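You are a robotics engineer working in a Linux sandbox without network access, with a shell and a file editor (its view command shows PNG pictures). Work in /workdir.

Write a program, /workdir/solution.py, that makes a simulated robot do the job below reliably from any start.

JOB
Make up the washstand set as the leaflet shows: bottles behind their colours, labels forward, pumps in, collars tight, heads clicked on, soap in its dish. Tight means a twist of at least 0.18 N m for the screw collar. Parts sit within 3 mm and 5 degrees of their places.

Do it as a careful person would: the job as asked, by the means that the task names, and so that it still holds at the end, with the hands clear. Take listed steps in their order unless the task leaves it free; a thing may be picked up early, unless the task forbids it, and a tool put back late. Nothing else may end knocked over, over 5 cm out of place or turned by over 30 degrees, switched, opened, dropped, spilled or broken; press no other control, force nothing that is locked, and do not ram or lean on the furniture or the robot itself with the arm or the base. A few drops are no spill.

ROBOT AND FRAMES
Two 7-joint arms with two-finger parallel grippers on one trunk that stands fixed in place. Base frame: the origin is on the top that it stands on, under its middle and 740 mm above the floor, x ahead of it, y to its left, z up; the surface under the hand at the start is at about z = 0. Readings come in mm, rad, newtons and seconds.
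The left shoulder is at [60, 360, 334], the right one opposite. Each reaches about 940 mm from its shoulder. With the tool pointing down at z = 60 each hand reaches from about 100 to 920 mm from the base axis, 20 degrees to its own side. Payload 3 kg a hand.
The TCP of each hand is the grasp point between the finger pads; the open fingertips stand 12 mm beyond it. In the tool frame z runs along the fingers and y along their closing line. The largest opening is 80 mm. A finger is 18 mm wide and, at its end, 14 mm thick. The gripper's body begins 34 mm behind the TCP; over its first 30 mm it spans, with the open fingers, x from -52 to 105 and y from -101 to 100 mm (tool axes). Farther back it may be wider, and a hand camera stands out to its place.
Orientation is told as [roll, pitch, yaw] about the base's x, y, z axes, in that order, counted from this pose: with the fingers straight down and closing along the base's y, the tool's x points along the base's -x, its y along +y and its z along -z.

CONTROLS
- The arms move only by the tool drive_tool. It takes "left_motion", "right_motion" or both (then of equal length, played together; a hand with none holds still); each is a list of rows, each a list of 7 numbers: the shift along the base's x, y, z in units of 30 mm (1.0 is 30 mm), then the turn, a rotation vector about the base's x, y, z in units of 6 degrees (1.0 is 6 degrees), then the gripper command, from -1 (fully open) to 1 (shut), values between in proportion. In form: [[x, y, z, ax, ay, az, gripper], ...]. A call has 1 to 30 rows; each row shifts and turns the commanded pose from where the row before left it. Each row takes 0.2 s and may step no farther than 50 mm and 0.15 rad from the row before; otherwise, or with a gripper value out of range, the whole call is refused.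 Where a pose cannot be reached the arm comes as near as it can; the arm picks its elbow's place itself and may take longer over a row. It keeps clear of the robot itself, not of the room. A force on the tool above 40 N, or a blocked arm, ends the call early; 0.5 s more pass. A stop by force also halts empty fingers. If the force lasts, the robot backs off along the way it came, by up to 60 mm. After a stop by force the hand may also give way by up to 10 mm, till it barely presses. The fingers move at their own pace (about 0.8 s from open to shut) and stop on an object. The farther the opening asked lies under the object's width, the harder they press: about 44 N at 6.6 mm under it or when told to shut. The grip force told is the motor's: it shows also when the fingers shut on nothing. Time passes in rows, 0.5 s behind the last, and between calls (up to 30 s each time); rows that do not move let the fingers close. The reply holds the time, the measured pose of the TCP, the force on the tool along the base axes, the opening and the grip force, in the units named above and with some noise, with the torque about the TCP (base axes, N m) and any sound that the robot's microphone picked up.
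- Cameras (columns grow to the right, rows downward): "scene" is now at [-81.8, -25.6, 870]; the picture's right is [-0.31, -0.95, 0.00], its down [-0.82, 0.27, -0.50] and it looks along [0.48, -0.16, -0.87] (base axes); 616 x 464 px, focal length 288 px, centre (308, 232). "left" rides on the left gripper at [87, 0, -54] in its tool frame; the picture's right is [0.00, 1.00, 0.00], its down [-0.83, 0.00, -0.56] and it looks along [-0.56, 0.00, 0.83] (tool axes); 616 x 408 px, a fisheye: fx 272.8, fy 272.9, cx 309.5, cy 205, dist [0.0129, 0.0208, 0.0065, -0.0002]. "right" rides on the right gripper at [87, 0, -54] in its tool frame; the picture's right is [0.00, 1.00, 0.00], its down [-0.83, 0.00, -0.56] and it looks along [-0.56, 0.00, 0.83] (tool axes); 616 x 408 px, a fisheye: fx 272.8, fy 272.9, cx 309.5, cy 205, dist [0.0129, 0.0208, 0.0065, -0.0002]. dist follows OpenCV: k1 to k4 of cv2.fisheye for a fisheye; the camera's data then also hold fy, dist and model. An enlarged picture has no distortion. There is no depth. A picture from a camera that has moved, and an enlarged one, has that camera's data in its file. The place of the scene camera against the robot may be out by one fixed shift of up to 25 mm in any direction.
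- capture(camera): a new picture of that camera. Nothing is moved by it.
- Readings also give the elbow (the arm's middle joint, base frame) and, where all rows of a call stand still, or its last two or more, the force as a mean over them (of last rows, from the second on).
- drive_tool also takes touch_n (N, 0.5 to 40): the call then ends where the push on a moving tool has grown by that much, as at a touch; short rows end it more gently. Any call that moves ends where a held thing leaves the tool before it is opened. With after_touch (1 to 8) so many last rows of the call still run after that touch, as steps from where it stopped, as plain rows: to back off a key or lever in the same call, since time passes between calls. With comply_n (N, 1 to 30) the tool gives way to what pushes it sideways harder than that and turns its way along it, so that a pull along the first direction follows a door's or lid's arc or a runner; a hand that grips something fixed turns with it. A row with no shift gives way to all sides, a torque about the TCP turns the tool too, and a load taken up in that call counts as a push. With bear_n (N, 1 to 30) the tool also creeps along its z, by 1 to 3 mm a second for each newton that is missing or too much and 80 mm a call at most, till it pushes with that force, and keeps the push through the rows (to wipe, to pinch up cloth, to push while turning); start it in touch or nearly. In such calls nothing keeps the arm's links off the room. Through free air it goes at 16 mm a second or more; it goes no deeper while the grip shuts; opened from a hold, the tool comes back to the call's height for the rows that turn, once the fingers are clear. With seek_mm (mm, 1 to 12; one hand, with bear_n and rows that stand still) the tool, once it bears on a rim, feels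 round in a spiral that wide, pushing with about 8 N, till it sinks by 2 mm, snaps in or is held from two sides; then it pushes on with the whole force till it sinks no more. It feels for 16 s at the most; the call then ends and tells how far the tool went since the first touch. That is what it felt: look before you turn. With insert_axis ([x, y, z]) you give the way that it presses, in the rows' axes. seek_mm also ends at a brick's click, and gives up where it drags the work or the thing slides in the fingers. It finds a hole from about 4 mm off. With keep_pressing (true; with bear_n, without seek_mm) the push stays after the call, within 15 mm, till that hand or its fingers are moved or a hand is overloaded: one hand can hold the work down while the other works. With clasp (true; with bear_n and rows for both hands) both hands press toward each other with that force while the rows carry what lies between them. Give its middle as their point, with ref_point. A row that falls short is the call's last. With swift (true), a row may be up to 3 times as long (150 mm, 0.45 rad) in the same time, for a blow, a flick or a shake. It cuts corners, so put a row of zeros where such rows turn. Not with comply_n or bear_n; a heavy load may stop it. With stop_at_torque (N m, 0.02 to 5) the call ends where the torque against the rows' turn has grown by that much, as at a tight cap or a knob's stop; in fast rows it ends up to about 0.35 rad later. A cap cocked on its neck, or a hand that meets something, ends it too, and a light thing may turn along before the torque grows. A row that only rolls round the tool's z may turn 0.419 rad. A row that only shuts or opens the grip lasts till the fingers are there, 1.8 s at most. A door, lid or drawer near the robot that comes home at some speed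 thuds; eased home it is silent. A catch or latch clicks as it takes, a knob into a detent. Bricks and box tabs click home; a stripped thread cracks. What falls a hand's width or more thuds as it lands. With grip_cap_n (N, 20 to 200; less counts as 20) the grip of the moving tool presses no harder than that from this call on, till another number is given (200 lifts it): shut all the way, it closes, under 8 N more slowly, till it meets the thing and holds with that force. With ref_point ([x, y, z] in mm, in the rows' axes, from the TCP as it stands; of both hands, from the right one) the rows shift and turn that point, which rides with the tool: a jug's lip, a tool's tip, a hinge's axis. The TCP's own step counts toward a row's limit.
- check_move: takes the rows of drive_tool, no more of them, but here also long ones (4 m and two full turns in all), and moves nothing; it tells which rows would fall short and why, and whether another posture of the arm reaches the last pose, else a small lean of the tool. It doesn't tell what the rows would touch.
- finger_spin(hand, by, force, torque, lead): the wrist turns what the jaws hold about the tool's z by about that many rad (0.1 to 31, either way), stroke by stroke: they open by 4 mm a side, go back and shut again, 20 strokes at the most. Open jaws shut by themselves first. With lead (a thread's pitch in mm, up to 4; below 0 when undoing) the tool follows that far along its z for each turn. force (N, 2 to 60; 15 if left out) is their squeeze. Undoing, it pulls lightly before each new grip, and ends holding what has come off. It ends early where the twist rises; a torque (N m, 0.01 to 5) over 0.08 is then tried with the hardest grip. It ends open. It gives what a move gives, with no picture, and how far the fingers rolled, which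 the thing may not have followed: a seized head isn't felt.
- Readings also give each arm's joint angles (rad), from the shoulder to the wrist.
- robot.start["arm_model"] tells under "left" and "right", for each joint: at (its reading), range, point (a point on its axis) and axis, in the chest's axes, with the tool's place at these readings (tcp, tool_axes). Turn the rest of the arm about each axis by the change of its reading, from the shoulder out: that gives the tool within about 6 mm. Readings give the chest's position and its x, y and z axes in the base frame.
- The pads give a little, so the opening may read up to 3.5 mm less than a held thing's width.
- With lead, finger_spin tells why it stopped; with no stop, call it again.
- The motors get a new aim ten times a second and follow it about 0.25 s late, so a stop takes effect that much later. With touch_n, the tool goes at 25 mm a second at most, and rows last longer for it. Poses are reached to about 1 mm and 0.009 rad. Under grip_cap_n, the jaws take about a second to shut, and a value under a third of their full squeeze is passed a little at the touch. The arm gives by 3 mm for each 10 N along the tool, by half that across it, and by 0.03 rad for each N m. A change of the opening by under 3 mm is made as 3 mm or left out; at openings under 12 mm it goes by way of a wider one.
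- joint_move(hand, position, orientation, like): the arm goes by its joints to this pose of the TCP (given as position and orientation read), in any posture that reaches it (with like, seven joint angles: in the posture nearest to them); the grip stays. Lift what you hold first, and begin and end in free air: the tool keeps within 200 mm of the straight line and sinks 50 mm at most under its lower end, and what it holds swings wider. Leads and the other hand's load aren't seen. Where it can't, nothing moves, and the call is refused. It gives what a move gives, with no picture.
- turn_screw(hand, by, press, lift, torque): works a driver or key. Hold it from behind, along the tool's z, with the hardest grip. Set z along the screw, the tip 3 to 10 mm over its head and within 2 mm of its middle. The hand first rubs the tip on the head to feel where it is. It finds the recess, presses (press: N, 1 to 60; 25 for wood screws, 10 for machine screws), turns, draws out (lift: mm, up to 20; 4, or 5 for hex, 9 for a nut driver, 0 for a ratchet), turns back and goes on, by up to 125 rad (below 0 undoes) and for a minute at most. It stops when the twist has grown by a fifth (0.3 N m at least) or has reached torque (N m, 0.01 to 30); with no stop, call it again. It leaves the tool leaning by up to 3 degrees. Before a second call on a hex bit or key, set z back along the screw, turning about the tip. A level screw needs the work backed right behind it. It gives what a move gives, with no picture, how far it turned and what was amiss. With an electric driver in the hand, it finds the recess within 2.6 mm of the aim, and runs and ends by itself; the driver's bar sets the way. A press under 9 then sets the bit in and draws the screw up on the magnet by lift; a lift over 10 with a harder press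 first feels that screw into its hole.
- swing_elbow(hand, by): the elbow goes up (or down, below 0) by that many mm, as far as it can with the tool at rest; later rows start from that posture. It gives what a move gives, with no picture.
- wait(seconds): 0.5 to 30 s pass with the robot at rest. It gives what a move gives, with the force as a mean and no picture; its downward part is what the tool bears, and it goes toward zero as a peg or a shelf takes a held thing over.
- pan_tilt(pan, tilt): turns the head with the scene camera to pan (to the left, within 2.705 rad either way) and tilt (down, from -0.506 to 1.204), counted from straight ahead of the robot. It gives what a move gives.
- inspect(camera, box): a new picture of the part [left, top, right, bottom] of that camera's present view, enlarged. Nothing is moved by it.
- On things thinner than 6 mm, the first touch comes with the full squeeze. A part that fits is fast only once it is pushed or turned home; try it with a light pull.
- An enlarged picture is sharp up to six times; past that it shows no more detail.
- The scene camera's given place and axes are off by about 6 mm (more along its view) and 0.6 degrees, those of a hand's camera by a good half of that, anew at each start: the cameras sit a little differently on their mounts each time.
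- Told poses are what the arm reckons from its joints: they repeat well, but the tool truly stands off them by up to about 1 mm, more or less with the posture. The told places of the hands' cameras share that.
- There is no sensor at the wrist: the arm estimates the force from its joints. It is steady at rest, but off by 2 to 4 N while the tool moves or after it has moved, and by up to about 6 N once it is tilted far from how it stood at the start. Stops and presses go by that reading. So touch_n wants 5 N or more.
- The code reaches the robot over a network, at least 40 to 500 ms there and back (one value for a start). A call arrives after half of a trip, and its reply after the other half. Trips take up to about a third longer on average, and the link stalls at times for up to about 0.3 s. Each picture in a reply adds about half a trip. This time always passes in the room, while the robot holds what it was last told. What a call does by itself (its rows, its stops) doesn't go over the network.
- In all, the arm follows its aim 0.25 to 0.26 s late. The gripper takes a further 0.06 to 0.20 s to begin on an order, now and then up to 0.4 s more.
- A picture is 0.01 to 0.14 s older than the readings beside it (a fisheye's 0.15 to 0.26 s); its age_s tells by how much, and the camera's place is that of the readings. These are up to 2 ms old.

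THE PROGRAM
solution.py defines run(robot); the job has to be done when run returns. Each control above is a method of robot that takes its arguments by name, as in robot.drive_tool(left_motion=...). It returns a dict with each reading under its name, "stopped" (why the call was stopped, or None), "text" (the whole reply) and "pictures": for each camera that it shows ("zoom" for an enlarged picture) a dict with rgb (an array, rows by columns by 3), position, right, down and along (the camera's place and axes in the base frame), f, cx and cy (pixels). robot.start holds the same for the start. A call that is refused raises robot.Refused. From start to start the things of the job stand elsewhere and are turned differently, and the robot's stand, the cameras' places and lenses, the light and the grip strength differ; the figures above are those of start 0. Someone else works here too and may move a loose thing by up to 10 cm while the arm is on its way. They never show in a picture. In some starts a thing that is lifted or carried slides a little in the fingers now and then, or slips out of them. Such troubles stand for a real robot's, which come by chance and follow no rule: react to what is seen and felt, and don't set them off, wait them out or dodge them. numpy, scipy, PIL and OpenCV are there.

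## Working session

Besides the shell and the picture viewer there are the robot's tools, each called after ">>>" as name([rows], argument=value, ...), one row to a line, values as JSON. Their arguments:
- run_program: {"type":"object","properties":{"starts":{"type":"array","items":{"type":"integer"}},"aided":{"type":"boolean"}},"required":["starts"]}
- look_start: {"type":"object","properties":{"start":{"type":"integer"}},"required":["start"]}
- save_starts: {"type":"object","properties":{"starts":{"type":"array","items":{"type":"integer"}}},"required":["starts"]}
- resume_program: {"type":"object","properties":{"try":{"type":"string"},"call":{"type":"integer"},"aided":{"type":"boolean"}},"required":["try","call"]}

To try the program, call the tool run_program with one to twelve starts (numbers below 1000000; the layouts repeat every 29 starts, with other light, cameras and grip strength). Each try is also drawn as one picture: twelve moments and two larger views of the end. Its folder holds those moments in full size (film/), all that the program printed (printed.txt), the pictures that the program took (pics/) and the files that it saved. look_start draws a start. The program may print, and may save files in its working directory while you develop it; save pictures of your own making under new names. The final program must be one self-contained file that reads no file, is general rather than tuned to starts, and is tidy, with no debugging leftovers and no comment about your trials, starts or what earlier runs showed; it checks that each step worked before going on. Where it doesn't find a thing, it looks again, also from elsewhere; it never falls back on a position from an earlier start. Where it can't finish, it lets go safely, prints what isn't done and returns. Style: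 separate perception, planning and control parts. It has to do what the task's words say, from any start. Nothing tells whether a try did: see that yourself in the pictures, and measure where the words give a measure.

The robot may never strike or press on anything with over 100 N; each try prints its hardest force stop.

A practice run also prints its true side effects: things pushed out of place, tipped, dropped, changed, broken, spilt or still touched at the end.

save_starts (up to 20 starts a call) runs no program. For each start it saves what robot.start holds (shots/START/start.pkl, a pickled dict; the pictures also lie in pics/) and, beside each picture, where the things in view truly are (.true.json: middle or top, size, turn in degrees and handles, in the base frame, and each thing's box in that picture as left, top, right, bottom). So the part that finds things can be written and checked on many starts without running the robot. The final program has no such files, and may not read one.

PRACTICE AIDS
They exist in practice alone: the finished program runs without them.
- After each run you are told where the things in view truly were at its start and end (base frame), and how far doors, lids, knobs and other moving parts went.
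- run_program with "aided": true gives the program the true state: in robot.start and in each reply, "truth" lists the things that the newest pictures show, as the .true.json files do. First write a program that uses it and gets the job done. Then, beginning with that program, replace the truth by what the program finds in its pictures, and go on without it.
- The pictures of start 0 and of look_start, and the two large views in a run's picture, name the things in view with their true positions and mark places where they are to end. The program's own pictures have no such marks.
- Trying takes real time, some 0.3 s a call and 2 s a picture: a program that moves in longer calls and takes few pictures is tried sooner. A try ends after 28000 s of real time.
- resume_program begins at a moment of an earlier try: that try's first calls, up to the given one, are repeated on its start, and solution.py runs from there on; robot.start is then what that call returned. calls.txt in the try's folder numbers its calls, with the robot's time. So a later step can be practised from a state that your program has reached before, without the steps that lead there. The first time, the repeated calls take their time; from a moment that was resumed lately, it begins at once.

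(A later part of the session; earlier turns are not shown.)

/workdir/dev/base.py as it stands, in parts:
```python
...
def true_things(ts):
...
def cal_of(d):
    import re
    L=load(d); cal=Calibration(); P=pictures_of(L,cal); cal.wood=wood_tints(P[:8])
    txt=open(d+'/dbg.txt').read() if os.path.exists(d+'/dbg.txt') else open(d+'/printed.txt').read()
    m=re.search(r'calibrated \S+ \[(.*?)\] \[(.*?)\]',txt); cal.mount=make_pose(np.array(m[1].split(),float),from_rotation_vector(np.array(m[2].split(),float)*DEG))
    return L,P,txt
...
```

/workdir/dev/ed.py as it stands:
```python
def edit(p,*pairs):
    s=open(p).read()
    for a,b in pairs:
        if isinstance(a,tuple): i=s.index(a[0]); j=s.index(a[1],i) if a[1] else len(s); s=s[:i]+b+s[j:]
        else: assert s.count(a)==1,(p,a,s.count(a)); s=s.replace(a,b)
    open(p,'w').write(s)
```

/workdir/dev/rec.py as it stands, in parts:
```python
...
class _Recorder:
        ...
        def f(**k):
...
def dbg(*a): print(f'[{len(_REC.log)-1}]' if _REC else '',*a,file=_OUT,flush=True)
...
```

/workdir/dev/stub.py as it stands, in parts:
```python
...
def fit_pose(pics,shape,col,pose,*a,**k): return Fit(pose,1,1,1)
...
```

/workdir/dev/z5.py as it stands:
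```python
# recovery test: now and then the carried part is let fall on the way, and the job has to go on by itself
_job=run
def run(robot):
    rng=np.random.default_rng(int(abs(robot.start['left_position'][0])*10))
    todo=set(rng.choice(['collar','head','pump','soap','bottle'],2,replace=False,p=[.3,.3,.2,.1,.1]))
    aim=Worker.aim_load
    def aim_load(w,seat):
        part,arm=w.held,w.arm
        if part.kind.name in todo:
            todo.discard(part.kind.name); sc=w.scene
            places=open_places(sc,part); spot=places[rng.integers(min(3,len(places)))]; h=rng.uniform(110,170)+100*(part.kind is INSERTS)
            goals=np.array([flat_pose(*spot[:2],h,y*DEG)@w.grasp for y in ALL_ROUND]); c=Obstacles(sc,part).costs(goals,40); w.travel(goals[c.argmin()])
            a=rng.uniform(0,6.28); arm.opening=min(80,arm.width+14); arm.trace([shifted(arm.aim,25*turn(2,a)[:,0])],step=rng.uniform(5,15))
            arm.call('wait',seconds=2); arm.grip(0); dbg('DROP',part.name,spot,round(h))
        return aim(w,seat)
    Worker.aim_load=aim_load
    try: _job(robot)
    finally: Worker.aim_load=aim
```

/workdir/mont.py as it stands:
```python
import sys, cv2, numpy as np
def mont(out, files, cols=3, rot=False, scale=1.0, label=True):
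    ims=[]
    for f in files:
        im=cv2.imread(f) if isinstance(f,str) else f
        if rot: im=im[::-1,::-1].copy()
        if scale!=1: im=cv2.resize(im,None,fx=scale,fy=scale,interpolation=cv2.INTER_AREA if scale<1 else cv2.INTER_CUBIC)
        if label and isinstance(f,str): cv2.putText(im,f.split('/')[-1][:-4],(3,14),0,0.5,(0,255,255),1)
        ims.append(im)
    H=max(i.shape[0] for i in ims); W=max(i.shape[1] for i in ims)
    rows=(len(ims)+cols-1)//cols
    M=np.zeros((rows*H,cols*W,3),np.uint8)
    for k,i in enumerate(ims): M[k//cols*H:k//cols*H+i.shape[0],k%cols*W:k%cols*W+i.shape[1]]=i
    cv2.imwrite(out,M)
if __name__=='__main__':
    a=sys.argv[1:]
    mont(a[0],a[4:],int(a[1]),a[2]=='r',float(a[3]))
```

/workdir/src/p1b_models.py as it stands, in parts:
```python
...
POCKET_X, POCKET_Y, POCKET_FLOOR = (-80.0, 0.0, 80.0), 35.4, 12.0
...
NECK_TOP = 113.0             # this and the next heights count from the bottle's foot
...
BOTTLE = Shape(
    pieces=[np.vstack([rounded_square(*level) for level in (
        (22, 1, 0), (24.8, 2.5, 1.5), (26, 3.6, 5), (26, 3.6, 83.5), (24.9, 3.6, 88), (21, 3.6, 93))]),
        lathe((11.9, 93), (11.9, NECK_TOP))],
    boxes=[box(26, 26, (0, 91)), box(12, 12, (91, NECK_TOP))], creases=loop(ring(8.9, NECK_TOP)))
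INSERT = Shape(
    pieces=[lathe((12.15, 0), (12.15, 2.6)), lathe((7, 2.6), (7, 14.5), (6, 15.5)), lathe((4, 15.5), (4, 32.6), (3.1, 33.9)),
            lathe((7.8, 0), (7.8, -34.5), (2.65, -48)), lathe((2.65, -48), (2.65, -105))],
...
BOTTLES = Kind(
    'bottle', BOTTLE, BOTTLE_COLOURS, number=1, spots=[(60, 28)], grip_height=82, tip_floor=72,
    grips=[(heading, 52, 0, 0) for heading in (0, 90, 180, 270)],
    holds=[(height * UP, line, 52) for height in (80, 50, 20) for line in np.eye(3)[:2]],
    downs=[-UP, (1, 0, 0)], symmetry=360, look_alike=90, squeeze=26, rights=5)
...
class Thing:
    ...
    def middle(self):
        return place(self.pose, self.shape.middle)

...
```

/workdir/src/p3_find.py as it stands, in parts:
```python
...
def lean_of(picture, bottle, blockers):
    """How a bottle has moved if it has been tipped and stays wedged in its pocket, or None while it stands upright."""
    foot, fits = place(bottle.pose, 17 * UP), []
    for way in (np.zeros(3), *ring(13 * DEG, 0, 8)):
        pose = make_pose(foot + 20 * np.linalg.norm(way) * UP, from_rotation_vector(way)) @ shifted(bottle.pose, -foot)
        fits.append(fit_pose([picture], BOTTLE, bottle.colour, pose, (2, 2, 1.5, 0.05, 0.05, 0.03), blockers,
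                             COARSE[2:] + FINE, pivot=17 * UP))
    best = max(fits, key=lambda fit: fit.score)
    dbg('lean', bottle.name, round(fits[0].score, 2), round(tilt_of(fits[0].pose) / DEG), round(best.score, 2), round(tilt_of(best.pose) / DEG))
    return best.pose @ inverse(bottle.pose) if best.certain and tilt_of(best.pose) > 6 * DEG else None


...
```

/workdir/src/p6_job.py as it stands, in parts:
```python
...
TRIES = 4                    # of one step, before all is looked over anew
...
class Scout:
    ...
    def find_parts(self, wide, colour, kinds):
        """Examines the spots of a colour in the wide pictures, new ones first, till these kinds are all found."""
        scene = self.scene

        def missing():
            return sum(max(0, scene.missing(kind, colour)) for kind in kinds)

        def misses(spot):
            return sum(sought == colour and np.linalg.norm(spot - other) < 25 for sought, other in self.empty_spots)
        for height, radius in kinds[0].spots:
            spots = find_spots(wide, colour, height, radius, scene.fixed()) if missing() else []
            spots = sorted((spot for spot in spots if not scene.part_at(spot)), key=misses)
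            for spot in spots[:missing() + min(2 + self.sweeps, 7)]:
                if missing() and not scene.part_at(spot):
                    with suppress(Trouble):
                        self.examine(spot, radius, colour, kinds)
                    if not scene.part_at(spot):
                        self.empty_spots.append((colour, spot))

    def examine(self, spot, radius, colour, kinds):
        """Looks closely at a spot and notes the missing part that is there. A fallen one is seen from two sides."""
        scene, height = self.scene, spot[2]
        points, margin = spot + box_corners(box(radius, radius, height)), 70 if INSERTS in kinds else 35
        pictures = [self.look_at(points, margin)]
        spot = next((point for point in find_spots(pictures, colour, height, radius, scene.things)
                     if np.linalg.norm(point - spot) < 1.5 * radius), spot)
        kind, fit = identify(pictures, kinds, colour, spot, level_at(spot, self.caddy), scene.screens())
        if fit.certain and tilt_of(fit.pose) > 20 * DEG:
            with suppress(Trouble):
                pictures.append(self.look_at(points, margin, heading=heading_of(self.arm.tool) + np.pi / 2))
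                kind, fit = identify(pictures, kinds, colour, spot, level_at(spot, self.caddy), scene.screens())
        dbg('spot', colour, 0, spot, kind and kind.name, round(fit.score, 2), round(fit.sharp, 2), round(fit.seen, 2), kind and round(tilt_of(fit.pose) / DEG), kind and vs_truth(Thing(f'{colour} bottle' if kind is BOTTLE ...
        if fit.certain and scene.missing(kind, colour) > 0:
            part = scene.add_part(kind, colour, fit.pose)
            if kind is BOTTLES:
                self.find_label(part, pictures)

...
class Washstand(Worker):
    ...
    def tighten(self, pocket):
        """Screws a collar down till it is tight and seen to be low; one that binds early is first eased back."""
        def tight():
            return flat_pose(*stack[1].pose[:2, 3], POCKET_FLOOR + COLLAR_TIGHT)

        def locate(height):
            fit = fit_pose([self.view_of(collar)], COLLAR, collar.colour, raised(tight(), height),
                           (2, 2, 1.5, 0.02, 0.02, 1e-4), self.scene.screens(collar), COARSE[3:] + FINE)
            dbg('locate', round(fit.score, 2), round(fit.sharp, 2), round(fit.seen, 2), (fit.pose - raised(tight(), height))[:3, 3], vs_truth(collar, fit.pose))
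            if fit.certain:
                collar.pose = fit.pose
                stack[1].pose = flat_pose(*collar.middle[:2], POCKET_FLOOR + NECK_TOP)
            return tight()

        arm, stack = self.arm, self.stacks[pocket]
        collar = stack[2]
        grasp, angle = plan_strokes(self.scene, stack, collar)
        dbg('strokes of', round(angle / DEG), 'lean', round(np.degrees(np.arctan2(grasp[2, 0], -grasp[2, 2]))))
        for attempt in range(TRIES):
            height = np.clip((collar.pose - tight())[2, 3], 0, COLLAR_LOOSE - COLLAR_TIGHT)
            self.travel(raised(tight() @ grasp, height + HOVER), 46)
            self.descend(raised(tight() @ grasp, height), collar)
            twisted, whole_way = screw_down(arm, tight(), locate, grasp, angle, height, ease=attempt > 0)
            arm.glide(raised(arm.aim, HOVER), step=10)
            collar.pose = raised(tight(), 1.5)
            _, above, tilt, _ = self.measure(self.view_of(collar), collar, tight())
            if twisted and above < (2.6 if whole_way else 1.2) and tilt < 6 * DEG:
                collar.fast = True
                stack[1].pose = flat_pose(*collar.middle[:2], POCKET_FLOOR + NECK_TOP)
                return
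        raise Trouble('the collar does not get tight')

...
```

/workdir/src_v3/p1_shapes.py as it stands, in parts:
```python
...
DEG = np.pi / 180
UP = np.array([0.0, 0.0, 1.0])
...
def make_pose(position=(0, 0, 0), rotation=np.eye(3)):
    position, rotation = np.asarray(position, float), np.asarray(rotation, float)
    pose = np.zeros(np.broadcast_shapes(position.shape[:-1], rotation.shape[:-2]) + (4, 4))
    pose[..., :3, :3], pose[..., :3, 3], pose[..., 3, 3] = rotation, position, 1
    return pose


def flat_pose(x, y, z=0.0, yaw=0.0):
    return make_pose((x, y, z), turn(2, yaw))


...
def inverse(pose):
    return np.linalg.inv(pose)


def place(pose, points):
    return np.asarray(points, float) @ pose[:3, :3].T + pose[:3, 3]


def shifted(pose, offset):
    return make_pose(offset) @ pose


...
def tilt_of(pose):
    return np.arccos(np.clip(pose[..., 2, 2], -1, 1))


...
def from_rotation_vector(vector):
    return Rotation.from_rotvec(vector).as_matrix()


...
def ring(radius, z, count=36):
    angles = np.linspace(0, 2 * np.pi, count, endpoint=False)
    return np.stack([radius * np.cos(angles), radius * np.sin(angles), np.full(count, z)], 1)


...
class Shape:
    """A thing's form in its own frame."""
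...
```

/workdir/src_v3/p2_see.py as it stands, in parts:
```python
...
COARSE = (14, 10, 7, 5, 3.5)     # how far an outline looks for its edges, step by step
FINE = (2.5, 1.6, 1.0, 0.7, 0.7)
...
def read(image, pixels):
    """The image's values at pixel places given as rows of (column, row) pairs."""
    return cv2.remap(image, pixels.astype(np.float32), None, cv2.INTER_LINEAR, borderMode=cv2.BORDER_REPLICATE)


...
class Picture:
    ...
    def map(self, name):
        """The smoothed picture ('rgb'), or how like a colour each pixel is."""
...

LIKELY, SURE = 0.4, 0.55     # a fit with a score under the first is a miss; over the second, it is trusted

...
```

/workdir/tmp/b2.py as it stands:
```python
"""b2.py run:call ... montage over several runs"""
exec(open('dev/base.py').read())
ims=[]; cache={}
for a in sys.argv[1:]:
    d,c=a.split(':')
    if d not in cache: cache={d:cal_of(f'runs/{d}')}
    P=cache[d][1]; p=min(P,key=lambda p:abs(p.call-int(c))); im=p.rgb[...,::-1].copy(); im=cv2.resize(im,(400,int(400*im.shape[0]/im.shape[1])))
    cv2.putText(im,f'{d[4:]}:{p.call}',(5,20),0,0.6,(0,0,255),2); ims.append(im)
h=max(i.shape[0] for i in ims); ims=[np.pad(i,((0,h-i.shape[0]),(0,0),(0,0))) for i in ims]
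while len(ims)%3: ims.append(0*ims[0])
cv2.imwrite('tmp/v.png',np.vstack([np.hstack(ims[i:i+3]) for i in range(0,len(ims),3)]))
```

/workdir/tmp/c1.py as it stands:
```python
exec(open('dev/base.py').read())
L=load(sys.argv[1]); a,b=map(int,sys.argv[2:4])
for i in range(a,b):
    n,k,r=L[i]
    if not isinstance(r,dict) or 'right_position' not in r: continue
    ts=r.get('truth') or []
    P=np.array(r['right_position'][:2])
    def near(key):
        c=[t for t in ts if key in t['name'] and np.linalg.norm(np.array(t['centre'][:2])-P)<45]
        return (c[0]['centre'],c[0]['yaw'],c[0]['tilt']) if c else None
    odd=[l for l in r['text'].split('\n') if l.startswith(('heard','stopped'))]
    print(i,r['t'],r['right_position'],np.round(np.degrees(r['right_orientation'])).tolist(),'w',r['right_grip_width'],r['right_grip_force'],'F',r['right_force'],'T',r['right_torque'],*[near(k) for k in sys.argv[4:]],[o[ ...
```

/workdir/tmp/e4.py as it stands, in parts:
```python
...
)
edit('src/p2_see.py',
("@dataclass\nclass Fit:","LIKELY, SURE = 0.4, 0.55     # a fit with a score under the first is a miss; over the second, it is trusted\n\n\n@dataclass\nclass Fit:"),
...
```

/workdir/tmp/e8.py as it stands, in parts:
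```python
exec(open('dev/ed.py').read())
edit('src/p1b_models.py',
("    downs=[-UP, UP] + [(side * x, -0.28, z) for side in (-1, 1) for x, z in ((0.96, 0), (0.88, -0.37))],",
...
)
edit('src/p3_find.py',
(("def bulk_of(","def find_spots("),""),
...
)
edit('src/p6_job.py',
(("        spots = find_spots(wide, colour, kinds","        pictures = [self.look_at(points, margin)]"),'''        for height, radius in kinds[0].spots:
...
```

```bash
cd /workdir; python3 tmp/c1.py runs/031_start61 172 184 bottle insert | sed 's/, /,/g; s/ T \[[^]]*\]//' | cut -c1-200;  python3 tmp/c1.py runs/031_start61 259 268 bottle insert | sed 's/, /,/g; s/ T \[[^]]*\]//' | cut -c1-200; python3 tmp/b2.py 031_start58:178 031_start61:176 031_start36:336
```

```text
173 302.2 [383.2,-142.0,369.6] [0.0,-6.0,34.0] w 79.6 0.1 F [-0.5,0.3,-0.7] None None [] 
175 304.5 [278.5,-136.7,259.6] [0.0,35.0,30.0] w 79.6 0.1 F [-0.5,2.7,-1.4] None None [] 
177 306.6 [358.2,-158.0,259.8] [0.0,35.0,30.0] w 79.6 0.0 F [-1.3,2.3,-1.9] None None [] 
179 308.7 [433.4,-178.5,259.6] [0.0,35.0,30.0] w 79.6 0.0 F [-0.4,1.7,-1.9] None None [] 
181 313.2 [433.1,-178.4,259.5] [0.0,35.0,30.0] w 29.7 0.0 F [-0.5,1.6,-1.7] None None [] 
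182 315.4 [578.9,-276.6,197.4] [0.0,20.0,-17.0] w 29.7 0.1 F [-1.1,1.9,-1.3] None ([579.0,-276.0,89.0],-32.0,0) [] 
260 446.1 [279.0,-137.3,259.4] [0.0,35.0,30.0] w 29.2 0.1 F [0.5,2.0,-1.7] None None [] 
261 451.6 [206.9,-155.0,202.3] [0.0,-30.0,-106.0] w 29.2 0.2 F [0.7,0.5,-0.4] ([200.0,-173.0,73.0],164.0,15) ([202.0,-166.0,93.0],41.0,15) [] 
262 454.9 [206.5,-155.4,147.2] [0.0,-30.0,-106.0] w 29.2 0.1 F [1.2,0.4,-0.3] ([200.0,-173.0,73.0],164.0,15) ([202.0,-166.0,93.0],41.0,15) [] 
263 456.4 [206.5,-155.4,147.2] [0.0,-30.0,-106.0] w 13.1 20.3 F [1.1,0.4,-0.3] ([200.0,-173.0,73.0],164.0,14) ([203.0,-167.0,93.0],40.0,14) [] 24
264 458.7 [198.5,-182.4,146.6] [0.0,-30.0,-106.0] w 13.1 20.1 F [1.2,2.2,1.6] ([197.0,-184.0,69.0],164.0,0) ([197.0,-187.0,91.0],40.0,5) [] 
265 459.8 [198.7,-183.3,145.2] [0.0,-30.0,-106.0] w 24.2 0.1 F [0.5,1.0,-1.7] ([197.0,-184.0,69.0],164.0,0) ([197.0,-184.0,90.0],43.0,0) [] 
266 461.8 [197.7,-182.7,200.4] [0.0,-30.0,-106.0] w 24.2 0.1 F [0.6,0.7,-1.5] ([197.0,-184.0,69.0],164.0,0) ([197.0,-184.0,90.0],43.0,0) [] 
267 463.3 [308.4,-145.7,271.0] [0.0,-10.0,-120.0] w 24.2 0.1 F [-0.9,-0.2,-1.6] None None [] 
```

View /workdir/tmp/v.png

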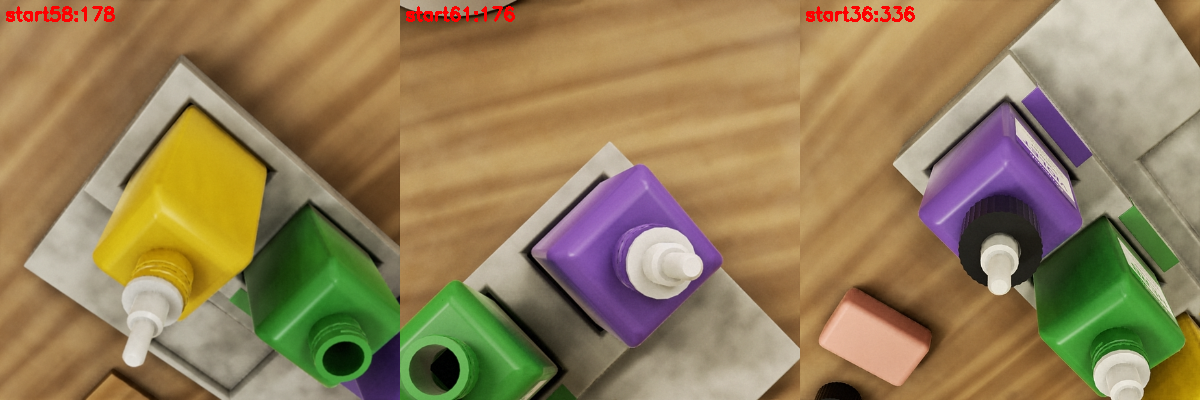

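```bash
cd /workdir; cat > tmp/c4.py <<'E'
exec(open('dev/base.py').read())
import re
BODY=Shape(BOTTLE.pieces[:1],BOTTLE.boxes[:1])
for d in sys.argv[1:]:
    L,P,txt=cal_of('runs/'+d); byc={p.call:p for p in P}
    for c,col in re.findall(r'\[(\d+)\] lean (\w+) bottle',txt)[:9]:
        p=byc[int(c)]; ts=p.truth; th=true_things(ts); cad=[t for t in th if t.name=='caddy'][0]
        t=[t for t in ts if col in t['name']][0]; b=[o for o in th if o.kind is BOTTLES and o.colour==col][0]
        x,y,_=place(inverse(cad.pose),b.middle); b.pose=cad.pose@flat_pose(80*round(x/80),POCKET_Y,12)
        own=[o for o in th if o.kind and np.linalg.norm((o.middle-b.middle)[:2])<38]; bl=[o.screen for o in th if o not in own]
        out=[]
        for shape in (BOTTLE,BODY):
            foot,fits=place(b.pose,17*UP),[]
            for way in (np.zeros(3),*ring(13*DEG,0,8)):
                pose=make_pose(foot+20*np.linalg.norm(way)*UP,from_rotation_vector(way))@shifted(b.pose,-foot)
                fits.append(fit_pose([p],shape,col,pose,(2,2,1.5,0.05,0.05,0.03),bl,COARSE[2:]+FINE,pivot=17*UP))
            best=max(fits,key=lambda f:f.score)
            out.append(' | '.join(f'{f.score:.2f} s{f.sharp:.2f} v{f.seen:.2f} t{tilt_of(f.pose)/DEG:2.0f}' for f in (fits[0],best)))
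        print(d[9:],c,col[:3],f"{t['tilt']:2d}",' || '.join(out))
E
python3 tmp/c4.py 031_start36 031_start58 031_start61
```

```text
36 336 pur  0 0.37 s0.53 v0.71 t 2 | 0.37 s0.53 v0.71 t 2 || 0.60 s0.69 v0.61 t 1 | 0.60 s0.69 v0.61 t 1
36 338 gre  0 0.47 s0.51 v0.36 t 2 | 0.47 s0.51 v0.36 t 2 || 0.20 s0.82 v0.12 t 2 | 0.45 s0.78 v0.23 t11
36 340 yel  0 0.68 s0.71 v0.74 t 3 | 0.68 s0.71 v0.74 t 3 || 0.77 s0.90 v0.62 t 0 | 0.77 s0.90 v0.62 t 0
36 606 pur  0 0.63 s0.76 v0.74 t 2 | 0.63 s0.76 v0.74 t 2 || 0.65 s0.74 v0.64 t 3 | 0.65 s0.74 v0.64 t 3
36 608 gre  0 0.28 s0.55 v0.36 t 2 | 0.33 s0.65 v0.52 t11 || 0.00 s0.00 v0.00 t 0 | 0.36 s0.60 v0.31 t12
36 610 yel  0 0.51 s0.55 v0.71 t 4 | 0.51 s0.55 v0.71 t 4 || 0.66 s0.80 v0.62 t 0 | 0.66 s0.80 v0.62 t 0
58 178 yel 16 0.31 s0.34 v0.72 t 3 | 0.59 s0.62 v0.74 t14 || 0.39 s0.43 v0.60 t 3 | 0.77 s0.88 v0.61 t16
58 180 gre  0 0.94 s0.99 v0.72 t 0 | 0.94 s0.99 v0.72 t 0 || 0.92 s0.94 v0.61 t 1 | 0.92 s0.94 v0.61 t 1
58 182 pur  0 0.93 s0.97 v0.72 t 0 | 0.93 s0.97 v0.72 t 0 || 0.91 s0.92 v0.62 t 1 | 0.91 s0.92 v0.62 t 1
58 262 yel 15 0.34 s0.41 v0.72 t 2 | 0.62 s0.66 v0.69 t13 || 0.40 s0.45 v0.60 t 3 | 0.80 s0.88 v0.52 t16
58 264 gre  0 0.21 s0.42 v0.31 t 1 | 0.59 s0.78 v0.64 t12 || 0.00 s0.00 v0.00 t 0 | 0.56 s0.93 v0.16 t 9
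58 266 pur  0 0.68 s0.63 v0.74 t 3 | 0.68 s0.63 v0.74 t 3 || 0.76 s0.80 v0.61 t 0 | 0.76 s0.80 v0.61 t 0
58 312 yel 15 0.35 s0.38 v0.72 t 2 | 0.58 s0.58 v0.70 t13 || 0.41 s0.46 v0.60 t 3 | 0.78 s0.86 v0.52 t15
58 314 gre  0 0.21 s0.42 v0.31 t 1 | 0.68 s0.65 v0.44 t11 || 0.00 s0.00 v0.00 t 0 | 0.64 s0.91 v0.44 t11
58 316 pur  0 0.70 s0.67 v0.73 t 3 | 0.70 s0.67 v0.73 t 3 || 0.80 s0.87 v0.61 t 1 | 0.80 s0.87 v0.61 t 1
61 176 pur 16 0.33 s0.38 v0.74 t 3 | 0.79 s0.70 v0.76 t13 || 0.30 s0.37 v0.76 t 4 | 1.00 s1.00 v0.65 t15
61 178 gre  0 0.97 s0.99 v0.74 t 0 | 0.97 s0.99 v0.74 t 0 || 0.96 s0.98 v0.63 t 1 | 0.96 s0.98 v0.63 t 1
61 180 yel  0 0.99 s1.00 v0.73 t 1 | 0.99 s1.00 v0.73 t 1 || 0.98 s0.99 v0.61 t 1 | 0.98 s0.99 v0.61 t 1
61 259 pur 15 0.39 s0.46 v0.71 t 2 | 0.76 s0.60 v0.63 t13 || 0.37 s0.43 v0.59 t 3 | 0.99 s0.99 v0.49 t15
61 269 gre  0 0.42 s0.58 v0.42 t 2 | 0.42 s0.62 v0.49 t12 || 0.00 s0.00 v0.00 t 0 | 0.57 s0.84 v0.21 t 9
61 271 yel  0 0.56 s0.50 v0.51 t 1 | 0.56 s0.50 v0.51 t 1 || 0.90 s0.98 v0.32 t 0 | 0.90 s0.98 v0.32 t 0
61 490 pur  0 0.90 s0.83 v0.68 t 3 | 0.90 s0.83 v0.68 t 3 || 1.00 s1.00 v0.56 t 1 | 1.00 s1.00 v0.56 t 1
61 492 gre  0 0.67 s0.57 v0.51 t 4 | 0.67 s0.57 v0.51 t 4 || 0.75 s0.97 v0.21 t 0 | 0.75 s0.97 v0.21 t 0
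61 494 yel  0 0.79 s0.70 v0.52 t 1 | 0.79 s0.70 v0.52 t 1 || 0.97 s0.96 v0.31 t 2 | 0.97 s0.96 v0.31 t 2
```

```bash
cd /workdir; cat > tmp/e1.py <<'E'
exec(open('dev/ed.py').read())
edit('src/p1b_models.py',("INSERT = Shape(\n","BOTTLE_BODY = Shape(BOTTLE.pieces[:1], BOTTLE.boxes[:1])\nINSERT = Shape(\n"))
edit('src/p3_find.py',
("""fits.append(fit_pose([picture], BOTTLE, bottle.colour, pose, (2, 2, 1.5, 0.05, 0.05, 0.03), blockers,""",
 """fits.append(fit_pose([picture], BOTTLE_BODY, bottle.colour, pose, (2, 2, 1.5, 0.05, 0.05, 0.03), blockers,"""))
E
python3 tmp/e1.py; grep -n "stroke\|locate\|check collar\|touch at" runs/031_start61/dbg.txt | sed 's/  */ /g' | sed -n 8,40p | cut -c1-140
```

```text
98:[288] touch at 5.7
99:[291] check collar score 0.73 sharp 0.71 seen 0.89 shift [-0.45 0.24 3.46] tilt 3.6 spin -0.0 |err [-0.4 0.3 -0.3] tilt 3.6/14
100:[291] strokes of 45 lean 34
101:[304] locate 0.84 0.79 0.83 [ 0.17 -1.17 5.15] |err [-0.1 -1.6 0.1] tilt 1.4/16
102:[315] locate 0.81 0.73 0.81 [-0.36 0.88 4.42] |err [-0.4 0.4 -1.3] tilt 0.7/13
103:[325] locate 0.87 0.95 0.7 [ 0.01 -1.37 2.34] |err [-0.4 0. 0.9] tilt 0.2/0
104:[335] locate 0.83 0.89 0.69 [1.26 0.06 2.47] |err [-0.3 -0.9 0.3] tilt 0.6/0
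105:[345] locate 0.85 0.92 0.6 [-0.24 0.17 2.17] |err [-0.5 -0.7 0.2] tilt 0.7/0
106:[356] locate 0.83 0.89 0.67 [ 0.05 -0.43 2.19] |err [-0.5 -1. 0.6] tilt 0.8/0
107:[366] locate 0.82 0.89 0.61 [-0.11 0.19 2.11] |err [-0.7 -0.7 -0.3] tilt 0.6/0
108:[377] locate 0.78 0.78 0.51 [-0.63 1.03 2.13] |err [-1.3 -0.7 0. ] tilt 0.3/0
109:[388] locate 0.76 0.76 0.66 [ 0.46 -0.54 1.38] |err [-0.9 -0.2 -0.4] tilt 0.2/0
110:[391] stroke 854 45 STOP Tz 0.21 dz -0.7 true yaw -66.0 115.0
111:[398] locate 0.8 0.84 0.62 [-0.13 -0.08 1.49] |err [-1. -0.3 0.1] tilt 0.3/0
112:[402] stroke 918 32 STOP Tz 0.09 dz 0.6 true yaw -129.0 114.0
113:[409] locate 0.8 0.86 0.63 [ 0.11 -0.39 1.95] |err [-0.9 -0.5 0.2] tilt 0.8/0
114:[420] locate 0.79 0.89 0.67 [ 0.37 -0.45 1.61] |err [-0.6 -0.9 0.8] tilt 0.7/0
115:[430] locate 0.81 0.93 0.61 [-0.12 -0.15 1.14] |err [-0.7 -0.9 0.3] tilt 0.9/0
116:[437] stroke 1142 32 Tz 0.03 dz -0.2 true yaw 11.0 112.0
117:[440] locate 0.8 0.91 0.63 [-0.01 -0.03 0.46] |err [-0.8 -0.9 0.7] tilt 0.3/0
118:[443] stroke 1174 32 Tz -0.08 dz 0.3 true yaw -19.0 112.0
119:[447] stroke 1193 19 STOP Tz -0.18 dz 0.0 true yaw -33.0 112.0
120:[450] locate 0.8 0.91 0.62 [0.01 0.17 0.18] |err [-0.8 -0.7 0.4] tilt 0.4/0
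121:[454] stroke 1198 5 STOP Tz -0.13 dz -0.1 true yaw -36.0 112.0
122:[458] stroke 1203 3 STOP Tz -0.15 dz -0.3 true yaw -36.0 112.0
123:[461] check collar score 0.86 sharp 0.84 seen 0.67 shift [-0.21 1.04 -0.36] tilt 2.8 spin 0.0 |err [-0.8 -0.1 -0.2] tilt 2.8/0
136:[510] touch at -0.7
137:[513] check collar score 0.8 sharp 0.96 seen 0.68 shift [ 0.2 -0.47 -0.43] tilt 2.0 spin 0.0 |err [-1.2 -0.2 1. ] tilt 2.0/0
138:[513] strokes of 60 lean -20
139:[526] locate 0.9 1.0 0.6 [-0.21 0.49 -0.47] |err [-0.7 0.4 0.3] tilt 0.5/0
140:[536] locate 0.91 1.0 0.62 [ 0.38 0.15 -0.42] |err [-0.3 0.4 -0.7] tilt 0.5/0
141:[547] locate 0.9 0.99 0.6 [ 0.22 -0.09 -0.41] |err [-0.2 0.3 -0.6] tilt 0.5/0
142:[558] locate 0.9 0.99 0.6 [ 0.08 0.18 -0.26] |err [-0.2 0.4 -0.4] tilt 0.7/0
```

```bash
cd /workdir; python3 - <<'E'
import glob,re,numpy as np
v=[]
for f in sorted(glob.glob('runs/02[5-9]*/dbg.txt')+glob.glob('runs/03*/dbg.txt')):
    last=None
    for l in open(f):
        m=re.search(r'\] stroke .* true yaw \S+ (\S+)',l)
        if m: last=float(m[1])
        elif 'check collar' in l and last:
            s=re.search(r'shift \[(.*?)\] tilt (\S+)',l); v.append((float(s[1].split()[2]),float(s[2]),last)); last=None
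v=np.array(v); print(len(v),np.unique(v[:,2],return_counts=True)); print(np.percentile(v[:,0],[0,5,25,50,75,95,99,100]),np.percentile(v[:,1],[50,95,100]))
E
cat > tmp/e1.py <<'E'
exec(open('dev/ed.py').read())
edit('src/p6_job.py',
("""        for attempt in range(TRIES):
            height = np.clip((collar""","""        allowed = 1.2
        for attempt in range(TRIES):
            height = np.clip((collar"""),
("""            if twisted and above < (2.6 if whole_way else 1.2) and tilt < 6 * DEG:
                collar.fast = True
                stack[1].pose = flat_pose(*collar.middle[:2], POCKET_FLOOR + NECK_TOP)
                return
""","""            stack[1].pose = flat_pose(*collar.middle[:2], POCKET_FLOOR + NECK_TOP)
            if twisted and above < allowed and tilt < 6 * DEG:
                collar.fast = True
                return
            allowed = 2.6 if whole_way else allowed
"""),
('''"""Screws a collar down till it is tight and seen to be low; one that binds early is first eased back."""''',
'''"""Screws a collar down till it is tight and seen to be low. If it isn't, it is eased back and turned anew.

        The look may err a little, so it counts for less once the thread's whole length has been turned.
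        """'''))
E
python3 tmp/e1.py
```

```text
112 (array([112., 144.]), array([110,   2]))
[-1.07   -0.4425 -0.0425  0.21    0.3825  0.826   1.0701  1.09  ] [1.45 3.6  4.  ]
```

```bash
cd /workdir; python3 - <<'E'
import glob,re,numpy as np
T=[];F=[]
for f in sorted(glob.glob('runs/02[7-9]*/dbg.txt')+glob.glob('runs/03*/dbg.txt')):
    for l in open(f):
        m=re.search(r'\[(\d+)\] spot (\w+) 0 \[(.*?)\] (\w+) (\S+) (\S+) (\S+) (\d+) \|err \[(.*?)\]',l)
        if not m: continue
        sc,sh,se,ti=map(float,m.group(5,6,7,8)); e=np.linalg.norm(np.array(m[9].split(),float))
        if sc>0.55 and sh>0.7 and se>0.4:
            (F if e>15 else T).append((f[5:16],m[1],m[2],m[4],sc,sh,se,ti,round(e)))
print(len(T),len(F))
for x in F: print('F',*x)
for x in T:
    if x[4]<0.75 or x[5]<0.82 or x[6]<0.7: print('T',*x)
E
```

```text
298 13
F 029_start33 232 black collar 0.75 0.8 1.0 180.0 152
F 029_start33 327 black collar 0.72 0.96 1.0 0.0 61
F 029_start37 593 black collar 0.62 0.86 1.0 91.0 75
F 029_start37 624 black collar 0.56 0.87 0.51 0.0 87
F 029_start37 655 black collar 0.61 0.82 1.0 95.0 79
F 029_start37 694 black collar 0.57 0.74 0.65 109.0 365
F 029_start37 775 black collar 0.62 0.85 1.0 89.0 76
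F 029_start37 863 black collar 0.61 0.84 1.0 89.0 77
F 029_start37 903 black collar 0.57 0.78 0.61 91.0 82
F 030_start36 496 black collar 0.65 0.74 0.5 93.0 79
F 030_start36 709 black collar 0.58 0.88 0.62 89.0 115
F 030_start36 826 black collar 0.62 0.78 0.66 90.0 73
F 030_start36 922 black collar 0.56 0.79 0.52 92.0 76
T 029_start30 466 black head 0.72 0.72 1.0 180.0 2
T 029_start30 660 black head 0.87 0.77 1.0 0.0 4
T 029_start30 757 black head 0.71 0.73 1.0 180.0 1
T 029_start31 200 pale pump 0.74 0.86 0.98 76.0 4
T 029_start31 478 black collar 0.74 0.89 1.0 180.0 1
T 029_start31 644 black collar 0.81 0.77 1.0 92.0 1
T 029_start33 424 black collar 0.83 0.77 1.0 94.0 1
T 029_start35 662 pink soap 0.79 0.8 1.0 0.0 9
T 029_start37 718 black head 0.7 0.71 1.0 0.0 8
T 029_start39 489 black head 0.77 0.72 1.0 0.0 3
T 029_start39 710 black head 0.83 0.8 1.0 93.0 1
```

```bash
cd /workdir; python3 tmp/b2.py 029_start33:232 029_start33:327 029_start37:593 029_start37:624 029_start37:694 029_start37:903 030_start36:496 030_start36:709 030_start36:826
```

```text
(no output)
```

View /workdir/tmp/v.png

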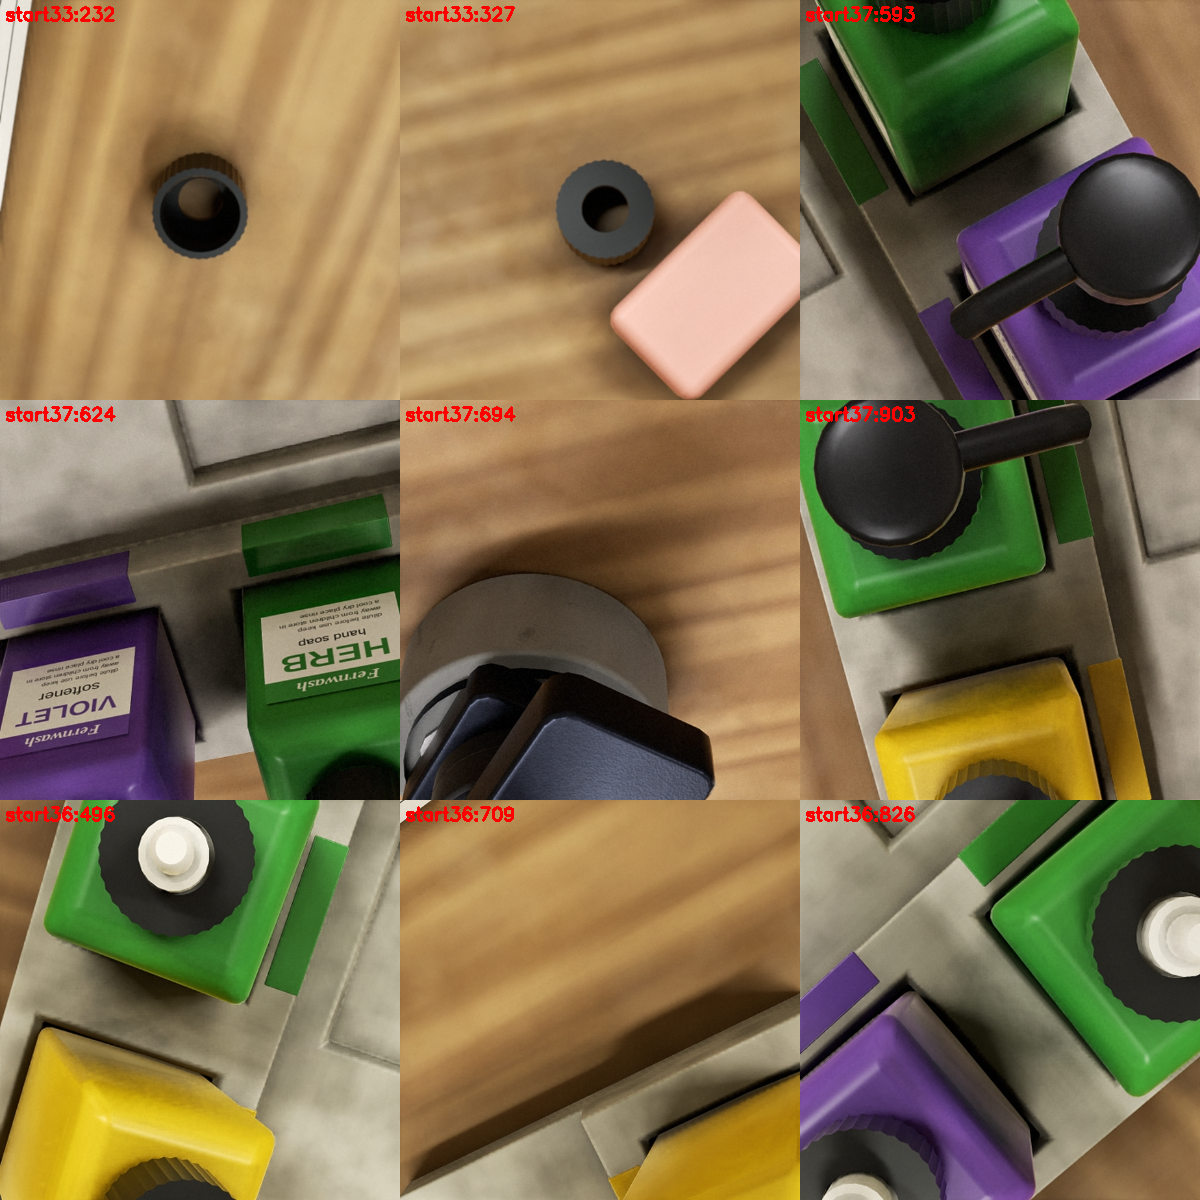

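```bash
cd /workdir; cat > tmp/e1.py <<'E'
exec(open('dev/ed.py').read())
edit('src/p6_job.py',
("""                        self.examine(spot, radius, colour, kinds)
                    if not""","""                        self.examine(spot, radius, colour, kinds, SURE if misses(spot) > 1 else CLEAR)
                    if not"""),
("def examine(self, spot, radius, colour, kinds):","def examine(self, spot, radius, colour, kinds, least=SURE):"),
("if fit.certain and scene.missing(kind, colour) > 0:","if fit.certain and fit.score > least and scene.missing(kind, colour) > 0:"))
edit('src/p2_see.py',
("LIKELY, SURE = 0.4, 0.55     # a fit with a score under the first is a miss; over the second, it is trusted",
"# A fit with a score under the first is a miss; over the second, it is trusted; no shadow gets to the third.\nLIKELY, SURE, CLEAR = 0.4, 0.55, 0.66"))
E
python3 tmp/e1.py; python3 dev/build.py dev/truth.py dev/z5.py; cat dev/sum.py | head -40
```

```text
2589 lines
"""sum.py run: mishaps and troubles in short"""
import sys,glob,re
for d in sorted(glob.glob(f'runs/{int(sys.argv[1]):03d}_*')):
    t=open(d+'/printed.txt').read(); print(d[9:],'|',' / '.join(l.replace('Mishap: ','')[:60] for l in t.splitlines() if not l.startswith('calls'))[:400])
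```

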